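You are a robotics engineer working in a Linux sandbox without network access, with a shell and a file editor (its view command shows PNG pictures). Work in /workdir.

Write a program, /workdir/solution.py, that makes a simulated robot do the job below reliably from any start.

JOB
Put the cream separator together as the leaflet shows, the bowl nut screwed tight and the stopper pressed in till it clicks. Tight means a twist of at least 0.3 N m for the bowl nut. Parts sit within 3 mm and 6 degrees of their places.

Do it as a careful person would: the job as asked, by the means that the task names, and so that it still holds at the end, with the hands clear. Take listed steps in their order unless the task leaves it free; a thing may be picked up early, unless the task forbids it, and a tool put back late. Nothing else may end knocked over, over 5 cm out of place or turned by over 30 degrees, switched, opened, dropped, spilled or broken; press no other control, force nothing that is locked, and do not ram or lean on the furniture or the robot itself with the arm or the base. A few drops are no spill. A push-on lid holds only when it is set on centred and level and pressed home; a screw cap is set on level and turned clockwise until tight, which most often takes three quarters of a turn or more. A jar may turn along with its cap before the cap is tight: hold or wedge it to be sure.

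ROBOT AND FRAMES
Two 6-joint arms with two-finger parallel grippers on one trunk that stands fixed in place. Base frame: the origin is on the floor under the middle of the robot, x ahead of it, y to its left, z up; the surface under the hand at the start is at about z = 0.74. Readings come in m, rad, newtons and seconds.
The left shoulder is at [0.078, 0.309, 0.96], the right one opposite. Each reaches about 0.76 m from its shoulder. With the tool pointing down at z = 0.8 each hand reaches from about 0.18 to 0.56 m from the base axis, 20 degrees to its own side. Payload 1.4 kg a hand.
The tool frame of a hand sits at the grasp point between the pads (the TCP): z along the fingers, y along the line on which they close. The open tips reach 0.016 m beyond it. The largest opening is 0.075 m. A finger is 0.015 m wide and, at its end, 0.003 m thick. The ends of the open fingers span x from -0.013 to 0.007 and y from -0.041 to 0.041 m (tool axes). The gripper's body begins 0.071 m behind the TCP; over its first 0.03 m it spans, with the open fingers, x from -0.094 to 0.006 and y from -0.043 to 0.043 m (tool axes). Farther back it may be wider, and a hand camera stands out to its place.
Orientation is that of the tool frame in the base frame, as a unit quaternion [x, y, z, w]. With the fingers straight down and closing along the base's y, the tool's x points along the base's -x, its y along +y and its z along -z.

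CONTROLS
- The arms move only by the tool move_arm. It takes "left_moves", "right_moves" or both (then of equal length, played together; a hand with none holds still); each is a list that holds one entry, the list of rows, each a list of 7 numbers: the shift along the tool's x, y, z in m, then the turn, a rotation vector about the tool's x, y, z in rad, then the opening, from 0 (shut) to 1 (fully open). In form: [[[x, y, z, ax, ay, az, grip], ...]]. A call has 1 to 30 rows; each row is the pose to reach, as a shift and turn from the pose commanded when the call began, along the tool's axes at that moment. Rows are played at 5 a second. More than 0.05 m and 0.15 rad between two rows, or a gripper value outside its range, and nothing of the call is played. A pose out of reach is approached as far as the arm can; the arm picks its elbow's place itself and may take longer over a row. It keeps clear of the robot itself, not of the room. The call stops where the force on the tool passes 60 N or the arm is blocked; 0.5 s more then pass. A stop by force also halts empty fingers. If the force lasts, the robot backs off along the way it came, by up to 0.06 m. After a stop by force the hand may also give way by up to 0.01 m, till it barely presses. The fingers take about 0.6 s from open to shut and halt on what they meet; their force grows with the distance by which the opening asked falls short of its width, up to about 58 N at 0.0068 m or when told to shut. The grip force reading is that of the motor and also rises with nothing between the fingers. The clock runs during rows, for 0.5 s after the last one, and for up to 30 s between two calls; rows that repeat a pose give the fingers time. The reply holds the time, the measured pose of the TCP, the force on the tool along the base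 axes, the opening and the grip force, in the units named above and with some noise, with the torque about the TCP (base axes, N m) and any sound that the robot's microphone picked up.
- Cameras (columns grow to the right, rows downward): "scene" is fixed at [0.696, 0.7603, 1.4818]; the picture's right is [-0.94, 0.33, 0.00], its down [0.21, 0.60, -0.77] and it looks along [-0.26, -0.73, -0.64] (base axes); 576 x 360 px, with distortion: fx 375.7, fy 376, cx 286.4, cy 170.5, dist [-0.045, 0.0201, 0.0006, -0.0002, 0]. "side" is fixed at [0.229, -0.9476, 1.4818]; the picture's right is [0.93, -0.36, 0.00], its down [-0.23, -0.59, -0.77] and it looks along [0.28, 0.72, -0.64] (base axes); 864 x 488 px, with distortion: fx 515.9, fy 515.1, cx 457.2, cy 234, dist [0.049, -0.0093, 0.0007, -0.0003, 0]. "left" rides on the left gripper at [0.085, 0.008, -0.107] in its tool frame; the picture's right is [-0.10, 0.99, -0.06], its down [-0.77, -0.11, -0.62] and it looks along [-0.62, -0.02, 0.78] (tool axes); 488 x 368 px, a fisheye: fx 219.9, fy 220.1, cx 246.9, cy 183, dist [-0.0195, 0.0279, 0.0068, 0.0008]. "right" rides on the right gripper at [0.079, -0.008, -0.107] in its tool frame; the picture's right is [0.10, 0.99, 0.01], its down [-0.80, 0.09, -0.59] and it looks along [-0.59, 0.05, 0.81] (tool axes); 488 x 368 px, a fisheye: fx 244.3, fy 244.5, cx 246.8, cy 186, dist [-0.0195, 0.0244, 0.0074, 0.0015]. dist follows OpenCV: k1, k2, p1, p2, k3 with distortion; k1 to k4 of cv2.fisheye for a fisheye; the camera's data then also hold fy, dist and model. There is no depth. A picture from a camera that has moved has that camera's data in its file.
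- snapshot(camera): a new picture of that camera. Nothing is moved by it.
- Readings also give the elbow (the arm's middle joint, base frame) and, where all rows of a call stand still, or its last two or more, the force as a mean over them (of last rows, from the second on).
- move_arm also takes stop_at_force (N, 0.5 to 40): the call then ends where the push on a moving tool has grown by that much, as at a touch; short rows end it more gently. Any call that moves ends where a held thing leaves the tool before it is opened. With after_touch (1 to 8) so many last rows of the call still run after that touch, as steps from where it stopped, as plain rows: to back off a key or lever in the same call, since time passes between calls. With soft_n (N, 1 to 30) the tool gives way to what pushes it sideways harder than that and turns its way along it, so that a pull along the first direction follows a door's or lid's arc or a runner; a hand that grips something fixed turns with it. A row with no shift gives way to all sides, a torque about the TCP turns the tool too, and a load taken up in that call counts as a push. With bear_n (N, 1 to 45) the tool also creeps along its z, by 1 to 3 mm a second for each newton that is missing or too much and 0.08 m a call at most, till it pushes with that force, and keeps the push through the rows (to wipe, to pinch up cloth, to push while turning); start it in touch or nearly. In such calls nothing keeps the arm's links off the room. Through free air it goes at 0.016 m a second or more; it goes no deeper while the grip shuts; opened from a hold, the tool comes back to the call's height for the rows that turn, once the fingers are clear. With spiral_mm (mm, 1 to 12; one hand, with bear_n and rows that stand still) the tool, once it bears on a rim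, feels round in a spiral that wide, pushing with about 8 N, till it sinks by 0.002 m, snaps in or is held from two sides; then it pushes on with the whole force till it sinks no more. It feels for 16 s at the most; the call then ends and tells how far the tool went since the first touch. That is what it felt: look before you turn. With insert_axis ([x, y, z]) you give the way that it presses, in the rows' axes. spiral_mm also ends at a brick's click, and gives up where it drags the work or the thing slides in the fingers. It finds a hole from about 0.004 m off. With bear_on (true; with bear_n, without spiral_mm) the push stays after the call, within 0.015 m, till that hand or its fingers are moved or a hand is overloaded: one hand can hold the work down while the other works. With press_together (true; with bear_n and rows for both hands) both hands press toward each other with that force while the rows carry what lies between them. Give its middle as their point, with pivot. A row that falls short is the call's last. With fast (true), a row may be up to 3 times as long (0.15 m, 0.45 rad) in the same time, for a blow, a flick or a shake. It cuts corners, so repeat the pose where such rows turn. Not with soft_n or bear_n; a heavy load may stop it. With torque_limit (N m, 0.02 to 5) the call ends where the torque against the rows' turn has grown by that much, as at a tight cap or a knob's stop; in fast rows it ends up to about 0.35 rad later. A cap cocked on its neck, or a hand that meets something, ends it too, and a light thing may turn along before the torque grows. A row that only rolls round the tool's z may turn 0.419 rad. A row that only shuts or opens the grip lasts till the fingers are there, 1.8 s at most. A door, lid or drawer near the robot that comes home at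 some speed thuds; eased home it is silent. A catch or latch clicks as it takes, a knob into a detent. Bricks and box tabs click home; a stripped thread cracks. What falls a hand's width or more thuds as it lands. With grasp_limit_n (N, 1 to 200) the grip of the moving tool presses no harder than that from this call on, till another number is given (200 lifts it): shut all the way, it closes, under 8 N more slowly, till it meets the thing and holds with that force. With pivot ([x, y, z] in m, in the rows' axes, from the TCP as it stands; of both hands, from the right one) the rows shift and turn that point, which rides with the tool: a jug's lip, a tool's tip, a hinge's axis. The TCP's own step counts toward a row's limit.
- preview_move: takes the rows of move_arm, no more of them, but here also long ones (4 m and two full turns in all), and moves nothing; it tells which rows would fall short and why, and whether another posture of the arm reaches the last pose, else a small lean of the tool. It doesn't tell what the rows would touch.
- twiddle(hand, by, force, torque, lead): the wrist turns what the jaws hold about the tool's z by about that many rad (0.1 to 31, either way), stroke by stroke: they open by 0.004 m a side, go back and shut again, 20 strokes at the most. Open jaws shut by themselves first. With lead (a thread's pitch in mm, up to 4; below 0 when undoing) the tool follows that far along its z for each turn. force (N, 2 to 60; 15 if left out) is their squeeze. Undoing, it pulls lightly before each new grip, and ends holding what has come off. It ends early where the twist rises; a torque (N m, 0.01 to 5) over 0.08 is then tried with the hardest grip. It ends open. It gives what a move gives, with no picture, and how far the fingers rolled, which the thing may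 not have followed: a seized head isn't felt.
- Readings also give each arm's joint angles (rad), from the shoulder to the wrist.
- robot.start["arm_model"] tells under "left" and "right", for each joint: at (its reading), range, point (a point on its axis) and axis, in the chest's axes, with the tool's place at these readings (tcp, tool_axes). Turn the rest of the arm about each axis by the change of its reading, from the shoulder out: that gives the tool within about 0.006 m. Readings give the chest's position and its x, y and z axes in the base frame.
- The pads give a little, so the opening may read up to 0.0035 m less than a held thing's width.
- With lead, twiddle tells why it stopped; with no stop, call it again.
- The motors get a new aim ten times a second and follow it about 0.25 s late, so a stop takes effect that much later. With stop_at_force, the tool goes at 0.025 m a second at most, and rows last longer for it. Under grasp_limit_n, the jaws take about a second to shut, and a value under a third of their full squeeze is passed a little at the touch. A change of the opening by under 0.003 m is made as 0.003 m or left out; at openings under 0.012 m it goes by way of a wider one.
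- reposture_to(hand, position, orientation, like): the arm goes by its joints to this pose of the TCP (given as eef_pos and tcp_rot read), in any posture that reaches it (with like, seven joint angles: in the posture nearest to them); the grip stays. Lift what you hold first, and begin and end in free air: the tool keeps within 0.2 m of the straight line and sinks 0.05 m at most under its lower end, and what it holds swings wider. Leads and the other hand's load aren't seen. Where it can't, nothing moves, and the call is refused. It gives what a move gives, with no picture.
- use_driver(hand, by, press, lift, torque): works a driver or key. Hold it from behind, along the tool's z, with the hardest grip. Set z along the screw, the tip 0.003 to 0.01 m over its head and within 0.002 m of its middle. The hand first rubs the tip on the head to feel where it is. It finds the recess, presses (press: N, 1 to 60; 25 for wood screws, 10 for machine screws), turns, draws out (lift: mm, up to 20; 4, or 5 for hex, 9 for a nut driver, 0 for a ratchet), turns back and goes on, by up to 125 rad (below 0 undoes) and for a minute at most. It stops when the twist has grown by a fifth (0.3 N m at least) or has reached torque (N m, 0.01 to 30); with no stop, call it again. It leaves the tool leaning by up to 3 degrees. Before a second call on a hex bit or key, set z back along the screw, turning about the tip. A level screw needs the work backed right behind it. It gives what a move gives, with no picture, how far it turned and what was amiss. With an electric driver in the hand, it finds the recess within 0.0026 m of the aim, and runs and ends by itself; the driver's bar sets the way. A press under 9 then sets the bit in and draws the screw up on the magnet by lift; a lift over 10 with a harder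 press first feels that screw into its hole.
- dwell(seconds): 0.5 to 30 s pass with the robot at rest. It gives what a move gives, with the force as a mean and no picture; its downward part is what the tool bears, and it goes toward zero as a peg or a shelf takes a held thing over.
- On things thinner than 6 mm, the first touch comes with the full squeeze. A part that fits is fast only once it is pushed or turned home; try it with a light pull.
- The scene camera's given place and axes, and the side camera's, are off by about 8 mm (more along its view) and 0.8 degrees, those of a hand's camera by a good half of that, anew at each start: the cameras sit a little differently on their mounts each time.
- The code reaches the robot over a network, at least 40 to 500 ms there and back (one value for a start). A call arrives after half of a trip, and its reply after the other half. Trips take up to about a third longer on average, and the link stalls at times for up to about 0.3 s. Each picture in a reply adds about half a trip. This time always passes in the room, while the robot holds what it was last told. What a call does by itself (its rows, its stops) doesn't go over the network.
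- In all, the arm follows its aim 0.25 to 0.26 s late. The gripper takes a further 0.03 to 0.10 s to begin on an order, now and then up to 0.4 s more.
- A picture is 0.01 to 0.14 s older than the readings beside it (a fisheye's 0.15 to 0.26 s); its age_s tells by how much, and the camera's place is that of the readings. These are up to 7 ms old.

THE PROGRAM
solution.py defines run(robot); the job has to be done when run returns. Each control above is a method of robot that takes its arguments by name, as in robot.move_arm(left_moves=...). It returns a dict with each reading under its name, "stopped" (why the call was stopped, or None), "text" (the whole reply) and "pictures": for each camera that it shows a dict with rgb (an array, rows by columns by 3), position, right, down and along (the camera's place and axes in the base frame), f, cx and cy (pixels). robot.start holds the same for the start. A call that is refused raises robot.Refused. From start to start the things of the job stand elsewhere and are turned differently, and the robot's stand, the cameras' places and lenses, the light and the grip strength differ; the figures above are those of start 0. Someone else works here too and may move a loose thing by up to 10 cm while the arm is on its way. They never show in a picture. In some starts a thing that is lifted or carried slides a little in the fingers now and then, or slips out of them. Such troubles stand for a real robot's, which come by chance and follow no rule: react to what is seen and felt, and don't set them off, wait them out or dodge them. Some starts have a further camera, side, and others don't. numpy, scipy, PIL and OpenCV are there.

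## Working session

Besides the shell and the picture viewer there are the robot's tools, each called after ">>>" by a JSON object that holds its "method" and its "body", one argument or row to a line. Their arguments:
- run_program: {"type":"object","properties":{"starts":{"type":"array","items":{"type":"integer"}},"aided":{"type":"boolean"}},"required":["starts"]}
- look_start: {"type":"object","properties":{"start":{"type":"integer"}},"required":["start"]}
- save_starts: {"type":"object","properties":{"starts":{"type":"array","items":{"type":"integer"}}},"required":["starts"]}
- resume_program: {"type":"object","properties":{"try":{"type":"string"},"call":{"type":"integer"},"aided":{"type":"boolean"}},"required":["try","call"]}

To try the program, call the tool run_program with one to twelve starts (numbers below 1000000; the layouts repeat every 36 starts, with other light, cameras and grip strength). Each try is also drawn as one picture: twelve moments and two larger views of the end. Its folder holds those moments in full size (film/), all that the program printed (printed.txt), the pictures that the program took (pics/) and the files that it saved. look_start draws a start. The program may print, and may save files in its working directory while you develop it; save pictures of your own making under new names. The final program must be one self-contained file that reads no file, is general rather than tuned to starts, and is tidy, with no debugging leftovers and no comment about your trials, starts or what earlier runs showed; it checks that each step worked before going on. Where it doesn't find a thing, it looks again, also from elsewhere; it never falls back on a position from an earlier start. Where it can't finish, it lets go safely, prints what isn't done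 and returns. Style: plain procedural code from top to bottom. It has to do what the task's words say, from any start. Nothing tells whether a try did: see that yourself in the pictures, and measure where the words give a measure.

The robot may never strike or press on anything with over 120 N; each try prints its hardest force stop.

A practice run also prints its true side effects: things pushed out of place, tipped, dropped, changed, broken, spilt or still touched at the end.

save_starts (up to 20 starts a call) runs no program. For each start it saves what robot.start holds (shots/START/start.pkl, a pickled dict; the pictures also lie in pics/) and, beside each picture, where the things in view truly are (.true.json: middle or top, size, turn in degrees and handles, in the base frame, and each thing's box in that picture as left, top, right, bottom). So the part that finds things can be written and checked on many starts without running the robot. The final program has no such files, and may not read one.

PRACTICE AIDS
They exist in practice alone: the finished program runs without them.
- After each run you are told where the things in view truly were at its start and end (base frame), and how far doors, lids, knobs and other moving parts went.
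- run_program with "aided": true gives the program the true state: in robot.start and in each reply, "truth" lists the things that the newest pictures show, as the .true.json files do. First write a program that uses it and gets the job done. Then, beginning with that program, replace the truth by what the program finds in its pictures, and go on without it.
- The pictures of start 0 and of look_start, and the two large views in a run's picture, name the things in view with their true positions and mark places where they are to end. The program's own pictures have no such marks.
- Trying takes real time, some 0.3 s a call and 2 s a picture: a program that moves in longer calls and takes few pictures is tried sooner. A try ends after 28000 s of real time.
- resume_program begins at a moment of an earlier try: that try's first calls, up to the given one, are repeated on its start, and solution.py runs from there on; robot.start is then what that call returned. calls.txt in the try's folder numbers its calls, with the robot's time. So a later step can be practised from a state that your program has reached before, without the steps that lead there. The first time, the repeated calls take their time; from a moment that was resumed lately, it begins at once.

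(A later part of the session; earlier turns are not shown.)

```bash
cd /workdir/dev; cat src/a_model.py
```

```text
"""Puts the cream separator together.

The shapes of the parts are fitted to the edges in the hand cameras' pictures. One Kalman filter holds the
places of all things together with the errors of both arms, so every look also calibrates the arm that took it.
Poses are 4 x 4 matrices in metres; shapes are given in millimetres at nominal size.
"""
import itertools

import cv2
import numpy as np
from scipy.spatial import ConvexHull
from scipy.spatial.transform import Rotation

MM = 0.001
DEG = np.pi / 180
SIDES = {"left": 1, "right": -1}
OTHER = {"left": "right", "right": "left"}
ORDER = ["spindle", *["disc"] * 6, "top disc", "hood", "nut", "milk spout", "cream spout", "float chamber", "float",
         "hopper", "stopper"]


# ---------------------------------------------------------------- geometry

def twist(v):
    """Pose from a shift and a rotation vector."""
    v = np.asarray(v, float)
    pose = np.zeros(v.shape[:-1] + (4, 4))
    pose[..., :3, :3] = Rotation.from_rotvec(v[..., 3:].reshape(-1, 3)).as_matrix().reshape(v.shape[:-1] + (3, 3))
    pose[..., :3, 3] = v[..., :3]
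    pose[..., 3, 3] = 1
    return pose


def untwist(pose):
    turn = Rotation.from_matrix(pose[..., :3, :3].reshape(-1, 3, 3)).as_rotvec()
    return np.concatenate([pose[..., :3, 3], turn.reshape(pose.shape[:-2] + (3,))], -1)


def frame(x=0.0, y=0.0, z=0.0, rx=0.0, ry=0.0, rz=0.0):
    return twist(np.stack(np.broadcast_arrays(x, y, z, rx, ry, rz), -1))


def inv(pose):
    return np.linalg.inv(pose)


def apply(pose, points):
    return points @ np.swapaxes(pose[..., :3, :3], -1, -2) + pose[..., None, :3, 3]


def norm(v):
    return np.linalg.norm(v, axis=-1)


def unit(v):
    return v / (norm(v)[..., None] + 1e-12)


def wrap(angle):
    return (angle + np.pi) % (2 * np.pi) - np.pi


def heading(pose):
    return np.arctan2(pose[..., 1, 0], pose[..., 0, 0])


def lean(pose):
    return np.arccos(np.clip(pose[..., 2, 2], -1, 1))


def solid(profile, place=np.eye(4)):
    """Solid of revolution from (radius, height) corners, with a table of the distances from it."""
    profile = np.array(profile + profile[:1], float)
    inside = np.zeros((2 * int(profile[:, 1].max()) + 241, 2 * int(profile[:, 0].max()) + 121), np.uint8)
    cv2.fillPoly(inside, [np.round(2 * profile + [0, 120]).astype(np.int32)], 1)
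    distance = cv2.distanceTransform(1 - inside, cv2.DIST_L2, 5) - cv2.distanceTransform(inside, cv2.DIST_L2, 5)
    radius, height = profile.max(0) * MM
    corners = np.array(list(itertools.product((-radius, radius), (-radius, radius), (0, height))))
    return {"profile": profile * MM, "place": place, "distance": distance * MM / 2, "corners": corners}


def block(low, high, gap=25):
    """Convex block between two level rectangles (x0, x1, y0, y1, z), as planes and as a cloud of points."""
    corners = np.array([[[(r[i], r[2 + j], r[4]) for r in (low, high)] for j in (0, 1)] for i in (0, 1)], float)
    shares = [np.linspace(0, 1, 2 + int(norm(np.diff(corners, axis=k)).max() / gap)) for k in range(3)]
    cloud = np.einsum("ia,jb,kc,ijkd->abcd", *[np.array([1 - s, s]) for s in shares], corners)
    planes = np.unique(ConvexHull(corners.reshape(-1, 3) * MM).equations.round(5), axis=0)
    return {"planes": planes, "cloud": cloud.reshape(-1, 3) * MM, "corners": corners.reshape(-1, 3) * MM}


def box(x0, x1, y0, y1, z0, z1, gap=30):
    return block((x0, x1, y0, y1, z0), (x0, x1, y0, y1, z1), gap)


def polyline(*corners):
    return [np.array(pair, float) * MM for pair in zip(corners, corners[1:])]


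def rectangle(x, y, z):
    return polyline((x, y, z), (-x, y, z), (-x, -y, z), (x, -y, z), (x, y, z))


def shape(*solids, blocks=(), lines=()):
    return {"solids": solids, "blocks": blocks, "lines": lines}


def pipe(height, slope):
    return solid([(0, 0), (7, 0), (7, 74), (0, 74)], frame(54 * MM, 0, height * MM, ry=np.pi / 2 + slope))


# ---------------------------------------------------------------- shapes of the things and of the robot

SHAPES = {
    "base": shape(solid([(0, 6.5), (59.6, 6.5), (64, 27.5), (60, 39.5), (54, 39.5), (46.6, 61), (47, 76), (55, 86.7),
                         (55, 103.2), (51.9, 103.2), (51.9, 94), (15, 94), (15, 97.5), (0, 97.5)]),
                  blocks=[box(-68, 68, -75, 75, 0, 6.5), box(-6, 6, -6, 6, 97, 109), box(54, 75, -14, 14, 36, 56)],
                  lines=rectangle(68, 75, 6.5)),
    "spindle": shape(solid([(0, 0), (34, 0), (34, 4.5), (27, 4.5), (12.5, 19.5), (8.8, 19.5), (8.8, 65.5),
                            (7, 68), (0, 68)])),
    "disc": shape(solid([(27.5, 0), (29, 0.7), (13.4, 16.9), (9.6, 17), (9.6, 16), (12.8, 16)])),
    "top disc": shape(solid([(27.5, 0), (29, 1), (13.7, 17.3), (11.8, 17.3), (11.8, 30), (9.4, 30), (9.4, 15.5),
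                             (13, 15.5)])),
    "hood": shape(solid([(31, 0), (33.5, 0), (33.5, 23), (16, 43), (16, 53), (9.2, 53), (9.2, 43), (31, 22)])),
    "nut": shape(solid([(9, 0), (14.5, 0), (14.5, 12), (9, 12)])),
    "milk spout": shape(solid([(49, 0), (51, 0), (51, 7), (55, 7), (55, 43), (51.8, 43), (51.8, 15), (43, 15),
                               (42, 33), (24.5, 48), (22.5, 48), (40, 31), (40, 12), (49, 12)]), pipe(26, 0.15)),
    "cream spout": shape(solid([(49, 0), (51, 0), (51, 7), (55, 7), (55, 30), (51.8, 30), (51.8, 12), (18, 24.3),
                                (49, 10)]), pipe(19, 0.09)),
    "float chamber": shape(solid([(3, 0), (51, 0), (51, 7), (55, 7), (55, 46), (51.8, 46), (51.8, 19),
                                  (29.2, 19), (29.2, 23), (25.5, 23), (25.5, 19), (3, 19)])),
    "float": shape(solid([(0, 0), (23.8, 0), (23.8, 7.5), (6.6, 10.5), (6.8, 21), (0, 23.5)])),
    "hopper": shape(solid([(6.2, 0), (51, 0), (51, 7), (55, 7), (100, 43), (100, 81), (96.8, 81), (96.8, 44.7),
                           (53, 9.3), (12, 9.5), (12, 24.5), (8, 24.5), (6.2, 21.2)])),
    "stopper": shape(solid([(0, 0), (4.8, 0), (5.7, 14.3), (10.3, 14.3), (10.3, 17.1), (5.55, 17.1), (5.55, 66.3),
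                            (11.6, 66.3), (11.6, 81), (10, 83), (0, 83)])),
    "rack": shape(blocks=[box(-80, 80, -160, 160, 0, 10, 500)], lines=rectangle(80, 160, 10)),
    "leaflet": shape(blocks=[block((0, 20, -212, 212, 0), (152, 172, -212, 212, 263), 500)],
                     lines=polyline((0, 212, 2), (0, -212, 2), (152, -212, 263), (152, 212, 263), (0, 212, 2))),
    "peg": shape(solid([(0, 10), (14, 10), (14, 41), (7, 41), (7, 46), (0, 46)])),
}
FINGER_EDGE = [(-45.2, 39.1, -32.8), (-16, 37.2, 0.9), (-4, 37.4, 15.1), (6.1, 37.5, 15.3), (7.8, 39.3, 13),
               (8, 43.9, -13.4), (8.1, 58.8, -49.9), (10.9, 57.6, -55.5)]
SHAPES["fingers"] = shape(lines=polyline(*FINGER_EDGE) + polyline(*[(x, -y, z) for x, y, z in FINGER_EDGE]))

FINGER = [block((-4, 7, 0, 3, 16), (-28, 8, 0, 6.5, -13), 7), block((-28, 8, 0, 6.5, -13), (-68, 8, 0, 21.5, -50), 17),
          block((-68, 9, 0, 21.5, -50), (-95, 11, 0, 21.5, -64), 23)]
PALM = [dict(box(-95, 10, -50, 50, -87, -58), cloud=box(-95, 8, -45, 45, -90, -66, 24)["cloud"]),
        box(-74, -14, -30, 30, -195, -87, 31)]
CAMERA = box(-14, 14, -14, 14, -28, -1)
BRACKET = box(-15, 85, -14, 14, -134, -114)
LINKS = [box(-36, 36, -36, 36, 0, 300, 80), box(-35, 275, -33, 33, 28, 92, 45), box(-32, 105, -33, 33, -33, 105, 40)]
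TRUNK = [(box(-150, 164, -434, 434, 781, 847, 500), np.eye(4))] + [
    (box(10, 112, -52, 52, 847, 960, 500), frame(y=0.3 * side)) for side in SIDES.values()]
DOWN = np.diag([-1.0, 1, -1, 1])
SHOULDER = {hand: frame(0.06, 0.3 * side, 0.96) for hand, side in SIDES.items()}
LOWEST = np.array([-2.0, -1.2, 0.5, -1.52, -1.5, -2.03])
HIGHEST = np.array([2.0, 2.0, 2.6, 1.52, 1.5, 2.03])


def links(q):
    """Upper arm, forearm, wrist and tool in the shoulder's frame."""
    upper = frame(rz=q[..., 0]) @ frame(0.02, ry=q[..., 1])
    fore = upper @ frame(z=0.264, ry=q[..., 2] - np.pi / 2)
    wrist = fore @ frame(0.245, 0, 0.06, ry=q[..., 3] - np.pi / 2) @ frame(z=-0.074)
    tool = wrist @ frame(rx=q[..., 4]) @ frame(rz=q[..., 5]) @ DOWN @ frame(0.044, 0, 0.1663)
    return upper, fore, wrist, tool


def solve(tool):
    """Joint angles for a tool pose in the shoulder's frame; out of reach, the elbow comes out beyond its range."""
    wrist = (tool @ [-0.044, 0, -0.1663, 1])[..., :3]
    yaw = np.arctan2(wrist[..., 1], wrist[..., 0])
    m = frame(rz=-yaw) @ tool @ DOWN
    pitch = np.arctan2(m[..., 0, 2], m[..., 2, 2])
    x = norm(wrist[..., :2]) - 0.02 + 0.074 * np.sin(pitch)
    z = wrist[..., 2] + 0.074 * np.cos(pitch)
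    upper, fore = 0.264, np.hypot(0.245, 0.06)
    bend = np.arccos(np.clip((x * x + z * z - upper ** 2 - fore ** 2) / (2 * upper * fore), -1, 1))
    shoulder = np.arctan2(x, z) - np.arctan2(fore * np.sin(bend), upper + fore * np.cos(bend))
    elbow = bend + np.arctan2(0.06, 0.245)
    return np.stack([yaw, shoulder, elbow, pitch + np.pi - shoulder - elbow,
                     -np.arcsin(np.clip(m[..., 1, 2], -1, 1)), np.arctan2(m[..., 1, 0], m[..., 1, 1])], -1)


def leeway(q):
    """Angle left to the nearest end of a joint's range."""
    return np.minimum(q - LOWEST, HIGHEST - q).min(-1)


def attitude(yaw, pitch):
    """Tool turned so that its fingers point down and, by pitch, outward along yaw."""
    return frame(rz=yaw) @ frame(ry=-np.asarray(pitch)) @ DOWN


# ---------------------------------------------------------------- what is known: the filter's state

SCALE, TABLE = 0, 1
ARM_SIGMA = np.r_[np.array([0.6, 0.6, 1.2, 3.5, 1.5, 2.5]) * DEG,  # joint offsets
                  np.full(4, 0.3 * DEG), 0.001,                    # sag, play in the first joint
                  0.012, 0.004, 0.008, 0.01, 0.02, 0.003,          # the shoulder's seat
                  np.full(3, 0.003),                               # the hand's length
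                  0.004, 0.004, 0.005, np.full(3, 0.007),          # the camera's seat
                  np.full(3, 0.0006), np.full(3, 0.002)]           # wobble, which changes with the posture
ARM = {"left": np.arange(2, 34), "right": np.arange(34, 66)}
PLAY = 0.0018
STANDING = np.array([0.004, 0.004, 0.0003, 0.002, 0.002, 0.08])
known = {}
arms = {}
things = []


def hand_pose(hand, q=None, slack=None, x=None):
    """Where the tool truly is at the joint readings q."""
    q = arms[hand]["q"] if q is None else q
    slack = arms[hand]["slack"] if slack is None else slack
    c = (known["x"] if x is None else x)[..., ARM[hand]]
    tool = links(q + joint_errors(c, q, slack))[-1]
    return SHOULDER[hand] @ twist(c[..., 11:17]) @ tool @ hand_error(c)


def joint_errors(c, q, slack):
    lever = np.sin(np.concatenate([np.cumsum(q[..., 1:4], -1), q[..., 4:5]], -1))
    sag = c[..., 6:10] * lever
    nothing = 0 * sag[..., :1]
    return c[..., :6] + np.concatenate([nothing - (PLAY + c[..., 10:11]) * slack, sag, nothing], -1)


def hand_error(c):
    return twist(np.concatenate([c[..., 17:20] + c[..., 26:29], c[..., 29:32]], -1))


def joints_for(hand, pose, slack=0.0):
    """Joint readings at which the tool truly has this pose."""
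    c = known["x"][ARM[hand]]
    q = solve(inv(SHOULDER[hand] @ twist(c[11:17])) @ pose @ inv(hand_error(c)))
    return q - joint_errors(c, q - c[:6], slack)


def mount(hand, x=None):
    return arms[hand]["mount"] @ twist((known["x"] if x is None else x)[..., ARM[hand][20:26]])


def camera_pose(hand, x=None):
    return hand_pose(hand, x=x) @ mount(hand, x)


def parent_pose(parent, x):
    if parent in SIDES:
        return hand_pose(parent, x=x)
    return frame(z=x[..., TABLE]) if parent == "table" else pose_of(named(parent), x)


def pose_of(thing, x=None):
    x = known["x"] if x is None else x
    return parent_pose(thing["parent"], x) @ thing["rest"] @ twist(x[..., thing["at"]])


def size_of(thing, x=None):
    scale = (known["x"] if x is None else x)[..., SCALE]
    return np.full_like(scale, thing.get("size", 1)) if thing["kind"] in ("fingers", "leaflet") else scale


def named(kind):
    return next((thing for thing in things if thing["kind"] == kind), None)


def attach(thing, parent, pose, sigma):
    """Forget what was known of a thing's place: it now rides on parent, at about this pose."""
    at = thing["at"]
    thing.update(parent=parent, rest=inv(parent_pose(parent, known["x"])) @ pose)
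    known["x"][at] = 0
    known["P"][at, :] = known["P"][:, at] = 0
    known["P"][at, at] = np.square(sigma)


def loosen(thing, sigma):
    """Allow for a held thing having moved in the fingers; sigma is in the tool's axes."""
    spread = untwist(inv(thing["rest"]) @ twist(np.diag(sigma) * 1e-3) @ thing["rest"]) * 1e3
    known["P"][np.ix_(thing["at"], thing["at"])] += spread.T @ spread


def add_thing(kind, parent, pose, sigma):
    thing = {"kind": kind, "at": len(known["x"]) + np.arange(6), "match": None, "best": 0, "misses": 0, "spin": 0,
             "origin": None, "home": False, "tight": False}
    known["x"] = np.r_[known["x"], np.zeros(6)]
    known["P"] = np.pad(known["P"], (0, 6))
    attach(thing, parent, pose, sigma)
    things.append(thing)
    return thing


def forget(thing):
    things[:] = [other for other in things if other is not thing]


def scaled(pose, size):
    return pose @ np.diag([size, size, size, 1])


def hand_blocks(hand, width):
    """The hand's blocks with their places in the tool's frame."""
    camera = mount(hand)
    parts = [(b, np.eye(4)) for b in PALM] + [(CAMERA, camera), (BRACKET, frame(y=camera[1, 3] / 2))]
    return parts + [(b, np.diag([1, side, 1, 1]) @ frame(y=width / 2)) for b in FINGER for side in (1, -1)]


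def link_blocks(hand, q):
    c = known["x"][ARM[hand]]
    return [(b, SHOULDER[hand] @ twist(c[11:17]) @ link) for b, link in zip(LINKS, links(q + c[:6]))]


def arm_blocks(hand):
    tool, arm = hand_pose(hand), arms[hand]
    return link_blocks(hand, arm["q"]) + [(b, tool @ place) for b, place in hand_blocks(hand, arm["width"])]


def bodies(chosen):
    """Solids and blocks of these things with their places, size included."""
    found = []
    for thing in chosen:
        pose, form = scaled(pose_of(thing), size_of(thing)), SHAPES[thing["kind"]]
        found += [(s, pose @ s["place"]) for s in form["solids"]] + [(b, pose) for b in form["blocks"]]
    return found
```

```bash
cd /workdir/dev; grep -n -A12 ASIDE ../runs/030_start173/out.txt | head -40; cat fin.py; python fin.py 30; python fin.py 29; python fin.py 28
```

```text
202:346 ASIDE float chamber 0.0034129768731890214 0.1428591665385216 [ 373.  -150.5]
203-349   look left []
204-349 pick float chamber left 0.5383507872746462 [-0.5 -1.9 -2.7  4.  -2.3  2.4]
205-352   look left []
206-352  down 0.5003797141047811 [-0.2  1.  -0.2 -0.4 -2.6 -6.5]
207-353  shut 0.0035 0.0034
208-356  hold 0.48010794722442235 [ 0.1  0.1 -0.7  5.   0.1  3.7] 0.0035 T(597 113 744 yaw 18 tilt 3)
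209-360  hold 0.46893325122227686 [ 0.2  0.1 -0.7  6.   0.4  3.3] 0.0032 T(377 -142 754 yaw -27 tilt 2)
210-367   look left [('hood', 0.36), ('spindle', 0.37)]
211-368   look right []
212-368   released 0.50 -10.8 281.0 -23.9 lean 0.0 turn -44.0 T(380 -150 731 yaw -26 tilt 0) 
213-368 choose nut 0.006 left 11 50 82 [386.3 -16.2]
214-371   look left []
# fin.py runs: true and estimated final offsets of the stack from the axis
exec(open('rp.py').read())
E=[]
for run in map(int,sys.argv[1:]):
  for d in sorted(glob.glob('../runs/%03d_start*'%run)):
    s=d.split('start')[1]
    try: L=cm.log(run,s)
    except Exception: continue
    state(L,len(L)-1); k=known['x'][0]; last={}; cones=[]
    if len(known['done'])<16: continue
    for i,e in enumerate(L):
        if e[0]!='snapshot': continue
        for t in e[2].get('truth',[]):
            c=np.array(t['centre'][:2])-('spout' in t['name'])*.0366*k*np.array([np.cos(t['yaw']*DEG),np.sin(t['yaw']*DEG)]); last[t['name']]=c,t['yaw']
            if i>len(L)-150 and any(w in t['name'] for w in('spindle','nut','cone','hood','brass')): cones.append(c)
    ax=np.mean(cones,0); yaw=[t['yaw'] for t in L[0][2]['truth'] if 'cone' in t['name']][0]+90; o=[]
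    for w,kind in (('chamber','float chamber'),('blue','float'),('hopper','hopper'),('stopper','stopper')):
        v=[v[0] for m,v in last.items() if w in m][0]; o.append('%s %4.1f,%4.1f (%4.1f,%4.1f)'%(w[:4],*(v-ax)*1e3,*off_axis(named(kind))*1e3)); E.append(np.r_[v-ax,off_axis(named(kind))]*1e3)
    print(run,s,*o,'spouts',*[round((v[1]-yaw-a+180)%360-180) for w,a in(('white',110),('yellow',-110)) for m,v in last.items() if w in m],'max %.1f'%max(norm(e[:2]) for e in E[-4:]))
E=np.array(E).reshape(-1,4,4); print('rms err',np.sqrt(((E[...,:2]-E[...,2:])**2).mean(0)).round(2).tolist())
30 142 cham  0.3,-0.0 (-0.2,-0.2) blue -0.7, 2.0 (-0.9, 0.1) hopp -0.7,-0.0 (-0.7,-0.7) stop -0.7,-0.0 ( 0.2,-0.7) spouts 0 0 max 2.1
30 143 cham -0.9,-0.3 (-0.5, 0.1) blue -0.9,-0.3 (-0.2, 0.3) hopp  0.1, 0.7 (-0.1, 0.2) stop  0.1, 0.7 (-0.9,-0.2) spouts -1 -1 max 0.9
30 145 cham -1.2, 0.7 (-1.0, 0.4) blue -2.2,-0.3 (-0.8, 0.6) hopp -1.2, 0.7 (-0.8, 1.0) stop -1.2, 0.7 ( 2.6, 2.0) spouts 1 -1 max 2.2
30 146 cham -1.0,-0.0 (-0.5, 0.5) blue -1.0,-1.0 (-0.6, 1.0) hopp -1.0, 1.0 (-0.5, 1.5) stop -1.0, 1.0 ( 1.6, 3.0) spouts -1 0 max 1.4
30 147 cham  3.6,-1.9 ( 3.5,-3.0) blue  4.6,-3.9 ( 4.0,-3.2) hopp  4.6,-3.9 ( 4.9,-3.7) stop  5.6,-3.9 ( 2.7,-2.3) spouts 2 -3 max 6.8
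30 148 cham -0.2, 0.0 (-0.8,-1.2) blue  0.8, 0.0 (-0.4,-0.1) hopp -0.2, 1.0 (-0.7, 0.1) stop -0.2, 1.0 (-0.2,-0.7) spouts -1 1 max 1.0
30 173 cham  0.9,-0.8 ( 0.6, 0.5) blue -0.1, 0.2 ( 0.3, 0.9) hopp -1.1,-0.8 (-0.6, 1.2) stop -1.1,-0.8 (-0.1, 1.1) spouts -1 0 max 1.4
30 209 cham  0.7, 1.4 (-0.1, 0.6) blue -1.3, 0.4 ( 0.8, 0.7) hopp  1.7, 0.4 ( 1.5, 0.8) stop  1.7, 0.4 ( 1.1, 0.7) spouts 3 -1 max 1.7
rms err [[0.49, 0.83], [1.05, 1.11], [0.35, 0.86], [2.01, 1.42]]
29 133 cham  0.3, 0.8 (-0.6, 0.5) blue  0.3, 1.8 (-0.3, 1.2) hopp -0.7, 0.8 (-1.0, 1.2) stop -0.7, 0.8 (-0.4, 0.4) spouts -1 -2 max 1.8
29 136 cham  0.0, 0.2 (-0.8, 0.3) blue  0.0, 0.2 (-0.4, 0.3) hopp  0.0, 0.2 ( 0.4,-0.1) stop  0.0, 0.2 ( 0.1, 0.0) spouts 0 -1 max 0.2
29 137 cham  1.7,-0.9 ( 0.8, 0.1) blue  2.7,-0.9 ( 0.6, 0.5) hopp  1.7, 0.1 ( 0.9, 1.1) stop  1.7, 0.1 ( 0.3, 0.9) spouts 1 -2 max 2.8
29 138 cham  1.3, 0.1 ( 0.7,-0.3) blue  1.3, 1.1 ( 0.1,-0.3) hopp  0.3,-0.9 (-0.2,-0.3) stop  0.3,-0.9 ( 0.7,-1.6) spouts -1 -3 max 1.7
29 139 cham  0.5, 2.7 (-0.2, 1.6) blue  0.5, 1.7 (-0.6, 1.2) hopp  0.5, 1.7 (-0.4, 1.1) stop  0.5, 1.7 (-0.4, 0.5) spouts -1 3 max 2.7
29 140 cham  1.0, 2.6 ( 0.2, 1.3) blue -0.0, 2.6 (-0.4, 1.2) hopp -0.0, 1.6 (-0.6, 1.1) stop -0.0, 1.6 (-0.6, 1.5) spouts 2 -2 max 2.8
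29 141 cham -0.1, 0.9 (-0.8, 1.0) blue -0.1, 0.9 (-1.1, 0.2) hopp -0.1, 0.9 (-1.2, 0.2) stop -0.1, 0.9 ( 0.5, 0.8) spouts 2 0 max 0.9
29 144 cham -1.1, 0.3 (-1.5, 0.3) blue -0.1, 0.3 (-0.9, 0.7) hopp -0.1, 0.3 (-0.7, 1.0) stop -0.1, 0.3 (-0.7, 1.1) spouts 3 -4 max 1.1
rms err [[0.74, 0.72], [1.07, 0.95], [0.68, 0.64], [0.71, 0.65]]
28 130 cham  1.6, 1.0 ( 0.9,-0.0) blue  0.6,-1.0 ( 0.0,-0.3) hopp  0.6,-0.0 (-0.3,-0.1) stop  0.6,-0.0 (-0.9, 0.3) spouts 2 1 max 1.9
28 134 cham  0.1, 0.0 (-0.1,-0.3) blue  0.1, 0.0 (-0.5,-0.1) hopp  1.1, 1.0 ( 0.3, 0.4) stop  1.1, 1.0 ( 0.3,-0.3) spouts 1 1 max 1.5
28 135 cham -0.5,-0.1 (-0.8, 0.9) blue -0.5, 0.9 (-0.9, 1.2) hopp  0.5, 0.9 (-0.2, 1.4) stop  0.5, 0.9 (-0.2, 0.7) spouts 0 -1 max 1.0
28 144 cham  0.1,-0.3 ( 0.2,-0.7) blue  1.1, 0.7 ( 0.1,-0.1) hopp  0.1,-0.3 (-0.0, 0.2) stop  0.1,-0.3 (-0.1, 0.3) spouts -85 0 max 1.3
28 162 cham -0.9, 1.7 (-0.5, 0.3) blue -0.9, 1.7 (-0.6, 0.9) hopp  0.1, 1.7 ( 0.1, 0.8) stop  0.1, 1.7 (-0.9, 1.2) spouts 2 1 max 1.9
28 163 cham  1.2, 0.9 ( 0.9, 0.4) blue  3.2, 1.9 ( 0.3,-0.3) hopp  0.2,-0.1 (-0.0,-0.8) stop  0.2,-0.1 (-2.4, 0.8) spouts 2 -3 max 3.7
28 164 cham  0.0, 0.9 ( 0.1, 0.2) blue -1.0,-0.1 ( 0.2,-0.4) hopp  0.0,-1.1 ( 0.3,-0.9) stop  0.0,-1.1 (-0.2,-1.4) spouts 0 1 max 1.1
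rms err [[0.35, 0.84], [1.31, 0.98], [0.55, 0.57], [1.27, 0.68]]
```

```bash
cd /workdir/dev; cat tlog.py; echo ------; cat x13.py; echo ------; cat x14.py; echo -----; cat rp.py; echo ----; cat y4.py
```

```text
import pickle, time, traceback, copy
np.set_printoptions(precision=4,suppress=True,linewidth=200)
LOG=[]; OUT=[]
def say(*a): OUT.append('%d '%len(LOG)+' '.join(str(x) for x in a))
class Wrap:
    def __init__(s,r): s.r=r; s.start=r.start; s.Refused=r.Refused; LOG.append(('start',{},r.start,None))
    def __getattr__(s,n):
        def f(**k):
            st=copy.deepcopy((known['x'],arms,things))
            r=getattr(s.r,n)(**k); q=dict(r); q['pictures']={c:{a:b for a,b in p.items() if a!='rgb'} for c,p in r.get('pictures',{}).items()}
            LOG.append((n,k,q,st)); return r
        return f
def logged(main):
    def run(robot):
        t=time.time()
        try: main(Wrap(robot))
        except Exception: say(traceback.format_exc()); print(traceback.format_exc()[-150:])
        say('real',time.time()-t,'cpu',time.process_time())
        pickle.dump(LOG,open('log.pkl','wb')); open('out.txt','w').write('\n'.join(OUT)+'\n')
    return run
def checkpoint(name):
    pickle.dump(({k:v for k,v in known.items() if k!='robot'},arms,things,{h:dict(p) for h,p in known['robot'].start['pictures'].items() if h in SIDES}),open('state_%s.pkl'%name.replace(' ','_'),'wb')); say('CHECKPOINT',name,'call',len(LOG)-1)
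def resume(robot,f):
    k,a,t,p=pickle.load(open(f,'rb')); known.update(k,robot=robot); arms.update(a); things[:]=t; robot.start=dict(robot.start,pictures=p)
def lasttruth(name):
    for e in LOG[::-1]:
        if e[0]=='snapshot': return [(t['centre'],t['foot_top_z'][0],t['yaw'],t['tilt']) for t in e[2].get('truth',[]) if name in t['name'] and (name!='cone' or t['centre'][2]>.8)]
TN={'spindle':'spindle','disc':'cone','top disc':'brass','hood':'hood','nut':'nut','milk spout':'white','cream spout':'yellow','float chamber':'chamber','float':'blue','hopper':'hopper','stopper':'stopper'}
def true_thing(t):
    for e in LOG[::-1]:
        if e[0]=='snapshot' and t['kind'] in TN:
            T=[x for x in e[2].get('truth',[]) if TN[t['kind']] in x['name']]
            if T: return min(T,key=lambda x:norm(np.array(x['centre'])-pose_of(t)[:3,3]-[0,0,height_of(t['kind'])/2]))
def true_of(t):
    x=true_thing(t)
    if not x: return ''
    c=np.array(x['centre'][:2])-('spout' in t['kind'])*mm(36.6)*np.array([np.cos(x['yaw']*DEG),np.sin(x['yaw']*DEG)])
    return 'T(%.0f %.0f %.0f yaw %.0f tilt %.0f)'%(*c*1e3,x['foot_top_z'][0]*1e3,x['yaw'],x['tilt'])
def tell(what,t):
    r=LOG[-1][2] if LOG[-1][0]=='move_arm' else None
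    o=off_seat(t); h=t['parent']; e=''
    if r and h in SIDES: e='F%s M%s %s %s'%(r[h+'_contact_force'],r[h+'_torque'],'',' '.join(l[:60] for l in r['text'].split('\n') if not l.startswith(('left','right','chest','clock'))))
    say(' ',what,'%.1f %.1f %.1f lean %.1f turn %.1f'%(*o[:3]*1e3,*o[3:]/DEG),true_of(t) if LOG[-1][0]=='snapshot' else '',e)
np.set_printoptions(precision=1)
------
run=logged(run)
------

def main(robot):
    x,a,t=pickle.load(open('/workdir/dev/st113.pkl','rb')); known.update(robot=robot,x=x,P=np.eye(len(x))*1e-8,clicked=False,done=ORDER[:-1],shunned=[]); arms.update(a); things[:]=t
    hand='right'; s=named('stopper'); note(robot.start); q0=arms[hand]['q'].copy(); p0=np.array(robot.start['right_eef_pos']); u=unit(p0[:2]-SHOULDER[hand][:2,3]); R=np.array([[*u,0],[-u[1],u[0],0],[0,0,1]])
    f=lambda r:'%5.1f%5.1f%5.1f'%tuple(R@(np.array(r['right_eef_pos'])-p0)*1e3)
    home=frame(y=.0012)@hand_pose(hand)
    def show(): return [(t['centre'][:2]) for t in robot.snapshot(camera='scene')['truth'] if any(k in t['name'] for k in('chamber','hopper'))]
    for k in range(48):
        known['new']=k//4%2; sg=np.array([0,(1,1,-1,-1)[k%4],(1,-1,1,-1)[k%4],0,0,0])
        for _ in range(3):
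            m=(home-hand_pose(hand))[:2,3]
            if norm(m)>.0008: glide(hand,frame(*unit(m)*.0015)@aimed_pose(hand),.1,touching=True)
        q=arms[hand]['q']; r0=play(hand,[q-.001*sg,q],touching=True)
        r1=play(hand,[arms[hand]["aim"]]*5,force=14.0)
        if off_seat(s)[2]>-.02:
            ramp=np.linspace(14,38,6); r=play(hand,[arms[hand]["q"]]*(2*len(ramp)+1),force=np.r_[ramp,38,ramp[::-1]])
        if off_seat(s)[2]<-.02 or 'thud' in r['text']: print('COLLAPSE',k,off_seat(s)[:3]*1e3); break
        play(hand,[arms[hand]["q"]]*3,force=6.0); r2=play(hand,[arms[hand]["q"]]*3,touching=True)
        say(k,known['new'],sg[1:3],f(r0),'|',f(r1),'|',f(r),'|',f(r2),show() if k%4==3 else '')
run=logged(main)
-----
import time,sys,glob,pickle,types,common as cm, edge as eg
exec(''.join(open(f).read() for f in sorted(glob.glob('/workdir/dev/src/[a-z]_*.py'))))
def say(*a): print(*a)
def getlog(run,s):
    L=cm.log(run,s); d=glob.glob(f'/workdir/runs/{int(run):03d}_start{s}')[0]; F=[f for f in sorted(glob.glob(d+'/pics/*.png'),key=lambda f:int(f.split('/')[-1].split('_')[0])) if '/000_' not in f]
    P=[p for e in L[1:] for p in e[2].get('pictures',{}).values()]
    for p,f in zip(P,F[len(F)-len(P):]): p['rgb']=cv2.imread(f)[...,::-1].copy()
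    return L
class Replay:
    def __init__(s,L): s.L=L; s.i=0; s.start=L[0][2]
    def __getattr__(s,n):
        def f(**k):
            s.i+=1; assert s.L[s.i][0]==n,(s.i,n,s.L[s.i][0]); return s.L[s.i][2]
        return f
def overlay(p,k=2,only=None):
    im=cm.up(p['rgb'],k); cam=camera_pose(p['hand'])
    for t in things:
        if only and t['kind'] not in only or not(SHAPES[t['kind']]['solids'] or SHAPES[t['kind']]['lines']): continue
        pose=scaled(pose_of(t),size_of(t)); P=visible_outline(p,t['kind'],cam,pose,screens_for(t))[0]
        for u,v in (project(p,apply(inv(cam)@pose,P))+.5)*k-.5: cv2.circle(im,(int(u*16),int(v*16)),9,(0,255,0),-1,cv2.LINE_AA,4)
    return np.ascontiguousarray(im[::-1,::-1])
KN={'brass':'top disc','milk':'milk spout','cream':'cream spout','chamber':'float chamber'}
def compare(tr):
    O,s=eg.things(tr); o=[]
    for (n,c),t in zip(O,tr):
        T=[pose_of(x) for x in things if x['kind']==KN.get(n,n)]
        if not T: o.append(n+' MISSING'); continue
        T=min(T,key=lambda T:norm(T[:3,3]-c)); o.append('%s %.0f'%(n[:3],norm(T[:2,3]-c[:2])*1e3)+(' (%.0f)'%(wrap(heading(T)-t['yaw']*DEG)/DEG) if n in('milk','cream') else ''))
    print('  s %.3f/%.3f'%(known['x'][0],s),'dz %.1f'%((known['x'][1]-O[0][1][2])*1e3),'yaw %.1f/%d'%(heading(pose_of(named('base')))/DEG,tr[-1]['yaw']+90),*o)
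def at(L,i):
    """state after processing snapshot i"""
    x,a,t=L[min(i+1,len(L)-1)][3]; known['x']=x; arms.update(L[i][3][1]); things[:]=t
    h=L[i][1]['camera']; return prepare(L[i][2]['pictures'][h],h)
def crop(p,P,r=60,k=4,over=True,gain=1):
    u,v=project(p,apply(inv(camera_pose(p['hand'])),np.array([P])))[0]; im=overlay(p,k)[::-1,::-1] if over else cm.up(p['rgb'],k)
    im=cv2.getRectSubPix(np.ascontiguousarray(im),(2*r*k,2*r*k),(u*k,v*k))[::-1,::-1]
    return (255*(im/255.)**(1/gain)).astype(np.uint8)
def survey_pics(L,n=16):
    begin(Replay(L)); P=[]
    for i,e in enumerate(L):
        if e[0]=='snapshot' and len(P)<n:
            arms.update({h:dict(a) for h,a in e[3][1].items()}); P.append(prepare(e[2]['pictures'][e[1]['camera']],e[1]['camera']))
    return P
def state(L,i):
    x,a,t=L[i][3]; known['x']=x; arms.update(a); things[:]=t
    n=[ORDER.index(u['kind']) for u in t if u['home']]; known['done']=ORDER[:max(n)+1] if n else []; known['robot']=Replay(L); known['shunned']=[]
    known['area']=cv2.convexHull(np.float32([c['centre'][:2] for c in L[0][2]['truth']]+[pose_of(named('leaflet'))[:2,3]])) if 'truth' in L[0][2] and named('leaflet') else None
def truth_at(L,i,name):
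    while L[i][0]!='snapshot': i-=1
    return [(t['centre'],t['foot_top_z'],t['tilt']) for t in L[i][2].get('truth',[]) if name in t['name']]
def fakeP():
    a=ARM_SIGMA*np.r_[np.full(26,.02),np.ones(6)]; a[11:14]=.0015
    known['P']=np.diag(np.r_[.001,.0003,a,a,np.tile([.0004,.0004,.0003,.002,.002,.02],(len(known['x'])-66)//6)]**2)
----
exec(open('rp.py').read())
L=cm.log(int(sys.argv[1]),sys.argv[2]); a,b=int(sys.argv[3]),int(sys.argv[4]); k=L[-1][3][0][0]
for i in range(a,b):
    e=L[i]
    if e[0]=='move_arm':
        h=[k for k in e[1] if k.endswith('_moves')][0][:-6]; r=e[2]; rows=np.array(e[1][h+'_moves'][0]); R=Rotation.from_quat(r[h+'_tcp_rot'])
        print(i,h[0],len(rows),(R.apply(rows[-1,:3])*1e3).round(1).tolist(),'pos',(np.array(r[h+'_eef_pos'])*1e3).round(1).tolist(),'F',r[h+'_contact_force'],'M',r[h+'_torque'],' '.join(l[:60] for l in r['text'].split('\n') if not l.startswith(('left','right','chest','clock'))))
    elif e[0]=='snapshot':
        o=[]
        for t in e[2].get('truth',[]):
            if any(w in t['name'] for w in('spout','chamber','hopper')):
                c=np.array(t['centre'][:2])-('spout' in t['name'])*.0366*k*np.array([np.cos(t['yaw']*DEG),np.sin(t['yaw']*DEG)]); o.append('%s %.0f %.0f %.0f y%d t%d'%(t['name'][:2],*c*1e3,t['foot_top_z'][0]*1e3,t['yaw'],t['tilt']))
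        print(i,'snap',e[1]['camera'][0],' | '.join(o))
```

```bash
cd /workdir/dev; grep -n "HOME stopper" ../runs/030_start147/out.txt; awk '/HOME hopper/{f=1} f' ../runs/030_start147/out.txt | cut -c1-170 | grep -v "look " | head -90
```

```text
410:768 HOME stopper
716 HOME hopper
722   pipe 0.6791806299016516 0.7992431721903852
722   check milk spout 1.0 -0.0 -1.4 lean 0.1 turn 0.5 T(423 -4 850 yaw 105 tilt 0) 
722   pipe 0.22619739492274374 0.7678485245980775
722   check cream spout 0.6 -0.7 0.4 lean 0.1 turn 1.2 T(422 -5 888 yaw -115 tilt 0) 
722 axis [-0.2  1. ] [-0.9 -0.2] [-0.2 -0.7] [ 0.4 -0. ]
722 choose stopper 0.268 left 0 40 38 False
725 pick stopper left 0.4402817169066481 [ 2.6  1.  -1.7  7.2 -4.4 -2.6]
728  down 0.4085627055907708 [-1.4 -1.4 -1.1 -5.7  3.6 -1.7]
730  shut 0.024 0.0246
733  hold 0.41389422918288565 [ -1.   -0.2  -0.1   6.9 -32.1   1.2] 0.0238 T(362 152 806 yaw -96 tilt 0)
736  hold 0.438881347687198 [ -0.9  -0.2  -0.3   7.  -31.8   0.9] 0.0242 T(421 -4 1041 yaw -65 tilt 1)
736   above 0.8 -1.4 76.0 lean 0.4 turn 37.3 T(421 -4 1041 yaw -65 tilt 1) 
741   other -3.7 2.6 26.4 lean 0.8 turn 37.8 T(420 -3 989 yaw -65 tilt 2) 
742   entry -0.5 -0.1 18.2 lean 0.1 turn 37.6  F[1.7, -0.8, 0.4] M[0.02, 0.02, 0.06]  
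743   lowered 0.9 0.0 6.9 lean 0.1 turn 37.4  F[1.7, -0.3, 1.0] M[0.0, -0.03, -0.03]  
749   released 0.53 -0.6 0.1 -0.4 lean 0.2 turn 37.4 T(423 -5 965 yaw -65 tilt 0) 
749 best hold 0.42209395392022203 right 40.0
753 pick stopper right 0.583401213305034 [ 0.1 -1.6  1.2 -2.9 -0.7  5.1]
756  down 0.5103262997400635 [ 2.5 -0.   1.9 -3.1  3.9  3.8]
758  shut 0.024 0.0246
760   press 26 w 0.0240 -4.6 -2.1 -5.7 lean 1.1 turn 37.2  F[-1.5, -2.2, 11.7] M[-0.02, -0.01, 0.0]  
761 TROUBLE the right arm was stopped in row 10 (right hand): the arm was blocked; the commanded pose is now the measured one
768   released 0.55 -0.2 0.1 -1.9 lean 0.7 turn 36.8 T(424 -5 963 yaw -65 tilt 0) 
768 HOME stopper
771   front 0.1 0.7 -0.8 lean 0.0 turn 37.6 T(424 -5 955 yaw -144 tilt 0) 
777   front 0.3 0.6 -0.8 lean 0.0 turn 37.6 T(424 -5 955 yaw -144 tilt 0) 
780   pipe 0.2174509921944698 0.7966358429195514
780   check milk spout -0.3 -0.9 -1.4 lean 0.1 turn 4.4 T(425 -7 850 yaw 108 tilt 0) 
780   pipe 0.2599609734435466 0.7728651304077011
780   check cream spout -1.2 0.6 0.4 lean 0.1 turn 2.6 T(425 -5 888 yaw -114 tilt 0) 
780 BESIDE milk spout -4 0.20334221278685566 left 55.000000000000014
786  run up -6.302535746439055
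792   front 0.4 0.7 -0.7 lean 0.0 turn 37.6 T(424 -5 955 yaw -145 tilt 0) 
798   front 0.0 0.6 -0.7 lean 0.0 turn 37.6 T(424 -5 955 yaw -145 tilt 0) 
801   pipe 0.5298574849690308 0.7998563899967268
801   check milk spout -1.0 -1.1 -1.5 lean 0.1 turn 2.7 T(425 -7 850 yaw 107 tilt 0) 
801   pipe -0.5323640874318722 0.72983947351203
801   check cream spout -1.0 0.8 0.3 lean 0.1 turn 1.3 T(425 -5 888 yaw -115 tilt 0) 
801 axis [ 1.3 -0.7] [1.4 0.6] [1.8 1.4] [1.1 1.1]
801 best hold 0.44100349243324133 left 35.0
805 pick stopper left 0.5197270351798348 [-0.  -0.5 -0.9  0.3 -6.5  3.9]
808  down 0.5319520004234957 [ 1.2  0.2  0.3 -2.7 -1.3  0.2]
809  shut 0.024 0.0246
809   centre [-4.8 -2.6] [-0.7, 1.3, -0.2]
810   centre [-4.9 -2.5] [-4.8, 5.6, -0.1]
811   centre [-9.2  0.5] [1.7, -0.6, -0.6]
812   centre [-8.9  0.7] [2.5, -0.1, -0.6]
813   centre [-8.1  0.6] [2.5, -1.1, 0.5]
814   centre [-7.9  0.8] [2.3, -1.5, 0.8]
815   centre [-7.6  0.5] [4.5, -1.7, 1.0]
816   centre [-7.4  1.2] [3.1, -0.1, 0.1]
817   centre [-7.3  1.1] [3.2, -1.2, 1.0]
818   centre [-6.4  0.7] [3.9, -1.8, 1.1]
819   centre [-6.2  0.7] [3.5, -1.5, 0.6]
820   centre [-5.8  0.7] [3.7, -1.8, 0.3]
821   centre [-5.8  0.4] [3.4, -1.1, 0.1]
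822   centre [-4.6  0.4] [3.3, -1.3, 1.0]
823   centre [-4.1  0.5] [3.6, -1.0, 0.9]
824   centre [-3.5  0.3] [2.7, -1.0, -0.8]
825   centre [-3.   0.3] [3.7, -2.4, -0.1]
826   centre [-2.2  0. ] [4.3, -1.6, 0.1]
827   centre [-1.2  0.1] [2.8, -1.3, -1.1]
828   centre [-0.6 -0.2] [2.2, 0.2, -1.5]
830   centre [-0.4  2.5] [0.5, -0.6, -0.9]
831   centre [-0.4  1.9] [3.1, -2.4, 1.1]
832   centre [-0.4  1.6] [2.9, -3.4, 0.7]
833   centre [-0.4  1.3] [2.4, -2.6, 0.4]
834   centre [-0.5  1.2] [2.4, -2.1, -0.1]
835   centre [-0.6  1.1] [2.4, -3.0, 0.5]
836   centre [0.  0.7] [2.8, -3.2, 0.6]
837   centre [-0.2  0.3] [3.3, -2.2, 0.2]
838   centre [-2.7  0.7] [0.4, 1.3, -0.3]
839   centre [-2.5  0.8] [1.4, 0.0, -0.2]
840   centre [-2.3  0.7] [2.3, -2.0, 0.0]
841   centre [-2.3  0.5] [2.1, -2.1, 1.7]
842   centre [-2.2  0.6] [2.3, -1.4, 0.3]
843   centre [-1.8  0.5] [8.3, -4.8, 4.1]
844   centre [-1.7  0.2] [2.8, -2.3, -1.0]
845   centre [-0.7  0.4] [3.2, -1.2, -0.4]
846   centre [-0.2 -0.4] [3.8, -1.5, 0.4]
853   released 0.58 -1.6 0.7 -0.1 lean 0.8 turn 38.6 T(430 -7 966 yaw -64 tilt 1) 
856   front 2.2 -0.4 -0.3 lean 0.3 turn 37.6 T(430 -7 957 yaw -143 tilt 1) 
862   front 2.1 -0.3 -0.3 lean 0.4 turn 37.6 T(430 -7 957 yaw -143 tilt 1) 
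865   pipe 1.0225369940691242 0.7267746652975883
865   check milk spout -1.9 -2.1 -1.3 lean 0.5 turn 2.9 T(426 -7 848 yaw 106 tilt 2) 
865   pipe -0.2071390942769814 0.8224446800626172
865   check cream spout 0.7 3.8 2.1 lean 0.2 turn -2.5 T(428 -8 890 yaw -118 tilt 1) 
865 axis [ 2.4 -1.3] [ 4.6 -2.6] [ 4.6 -1.8] [ 5.9 -1.4]
865 best hold 0.4342936120328238 left 35.0
```

```bash
cd /workdir/dev; sed -n '1,3p;806,812p;844,850p' ../runs/030_start147/calls.txt | cut -c1-150; python y4.py 30 147 803 813; python y4.py 30 147 844 857; for r in 026 028 029 030; do for d in ../runs/${r}_start*; do echo -n "$(basename $d):$(awk '/HOME stopper/{f=1} f' $d/out.txt | grep -c 'best hold')/$(grep -c BESIDE $d/out.txt) "; done; echo; done
```

```text
1 2.1 s move_arm
2 4.2 s move_arm
3 5.5 s dwell
806 1557.8 s dwell
807 1558.2 s snapshot
808 1560.0 s move_arm
809 1561.6 s move_arm
810 1563.1 s move_arm
811 1564.6 s move_arm
812 1566.1 s move_arm
844 1613.4 s move_arm
845 1614.9 s move_arm
846 1616.7 s move_arm
847 1618.2 s move_arm
848 1619.6 s move_arm
849 1622.0 s move_arm
850 1623.3 s dwell
804 snap l wh 425 -7 850 y107 t0 | ye 425 -5 888 y-115 t0 | fl 425 -4 913 y70 t0 | mi 424 -5 955 y-145 t0
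805 l 9 [1.6, 3.7, -36.8] pos [418.0, -3.7, 1052.6] F [3.3, -3.1, 2.4] M [0.05, 0.03, 0.03] stops so far: 1
807 snap l wh 425 -7 850 y107 t0 | ye 425 -5 888 y-115 t0 | fl 425 -4 913 y70 t0 | mi 424 -5 955 y-145 t0
808 l 2 [0.0, 0.0, 0.0] pos [417.8, -3.3, 1052.2] F [-0.7, 1.3, -0.2] M [-0.11, -0.06, 0.0] stops so far: 1
809 l 4 [-3.3, -3.1, -0.0] pos [416.5, -5.1, 1052.1] F [-4.8, 5.6, -0.1] M [-0.1, -0.09, -0.05] stops so far: 1
810 l 3 [-1.3, -0.6, -0.0] pos [419.3, -7.0, 1057.4] F [1.7, -0.6, -0.6] M [-0.01, -0.07, 0.0] stops so far: 1
811 l 3 [-1.4, 0.1, -0.0] pos [419.0, -7.3, 1056.0] F [2.5, -0.1, -0.6] M [-0.02, -0.11, 0.02] stops so far: 1
812 l 3 [-1.4, 0.1, -0.0] pos [418.2, -7.6, 1054.4] F [2.5, -1.1, 0.5] M [-0.04, -0.08, 0.0] stops so far: 1
844 l 3 [-1.4, 0.2, -0.0] pos [409.2, -4.0, 1059.2] F [3.2, -1.2, -0.4] M [-0.06, -0.07, -0.02] stops so far: 1
845 l 3 [-1.5, 0.3, -0.0] pos [408.1, -3.8, 1059.3] F [3.8, -1.5, 0.4] M [-0.03, -0.01, -0.03] stops so far: 1
846 l 5 [11.6, -0.8, -0.8] pos [411.8, -3.1, 1059.1] F [0.8, 0.0, -0.7] M [0.0, -0.02, -0.01] stops so far: 1
847 l 3 [1.8, -0.7, -0.6] pos [412.1, -3.0, 1058.9] F [-0.7, 1.3, -0.9] M [0.03, 0.07, 0.02] stops so far: 1
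848 l 2 [0.0, 0.0, 0.0] pos [412.3, -3.3, 1059.3] F [-0.8, 1.3, -0.7] M [-0.03, -0.02, -0.01] stops so far: 1
849 l 8 [0.8, 0.5, 38.2] pos [414.5, -2.8, 1098.2] F [-1.3, 1.0, -1.5] M [-0.01, -0.05, -0.02] stops so far: 1
851 snap l wh 426 -7 848 y106 t2 | ye 428 -8 890 y-118 t1 | fl 428 -8 915 y67 t1 | mi 430 -7 957 y-143 t1
852 snap r wh 426 -7 848 y106 t2 | ye 428 -8 890 y-118 t1 | fl 428 -8 915 y67 t1 | mi 430 -7 957 y-143 t1
853 l 9 [-142.7, 66.6, -64.7] pos [290.7, 95.1, 1033.5] F [1.7, -0.3, 0.3] M [0.05, 0.0, 0.0] stops so far: 1
855 snap l wh 426 -7 848 y106 t2 | ye 428 -8 890 y-118 t1 | fl 428 -8 915 y67 t1 | mi 430 -7 957 y-143 t1
856 l 12 [132.7, -53.6, -45.7] pos [400.9, 165.6, 961.2] F [-1.6, -0.5, 0.0] M [0.0, 0.02, 0.03] stops so far: 1
026_start112:1/0 026_start120:1/0 026_start121:0/0 026_start122:0/0 026_start123:1/0 026_start124:0/0 026_start125:0/0 026_start126:2/0 
028_start130:1/0 028_start133:0/0 028_start134:0/0 028_start135:0/0 028_start144:1/0 028_start162:2/0 028_start163:2/0 028_start164:1/0 
029_start133:0/7 029_start136:1/6 029_start137:1/8 029_start138:1/9 029_start139:0/9 029_start140:0/8 029_start141:0/8 029_start144:1/7 
030_start142:0/0 030_start143:0/0 030_start145:1/0 030_start146:1/0 030_start147:7/3 030_start148:0/0 030_start173:1/1 030_start209:2/4 
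```

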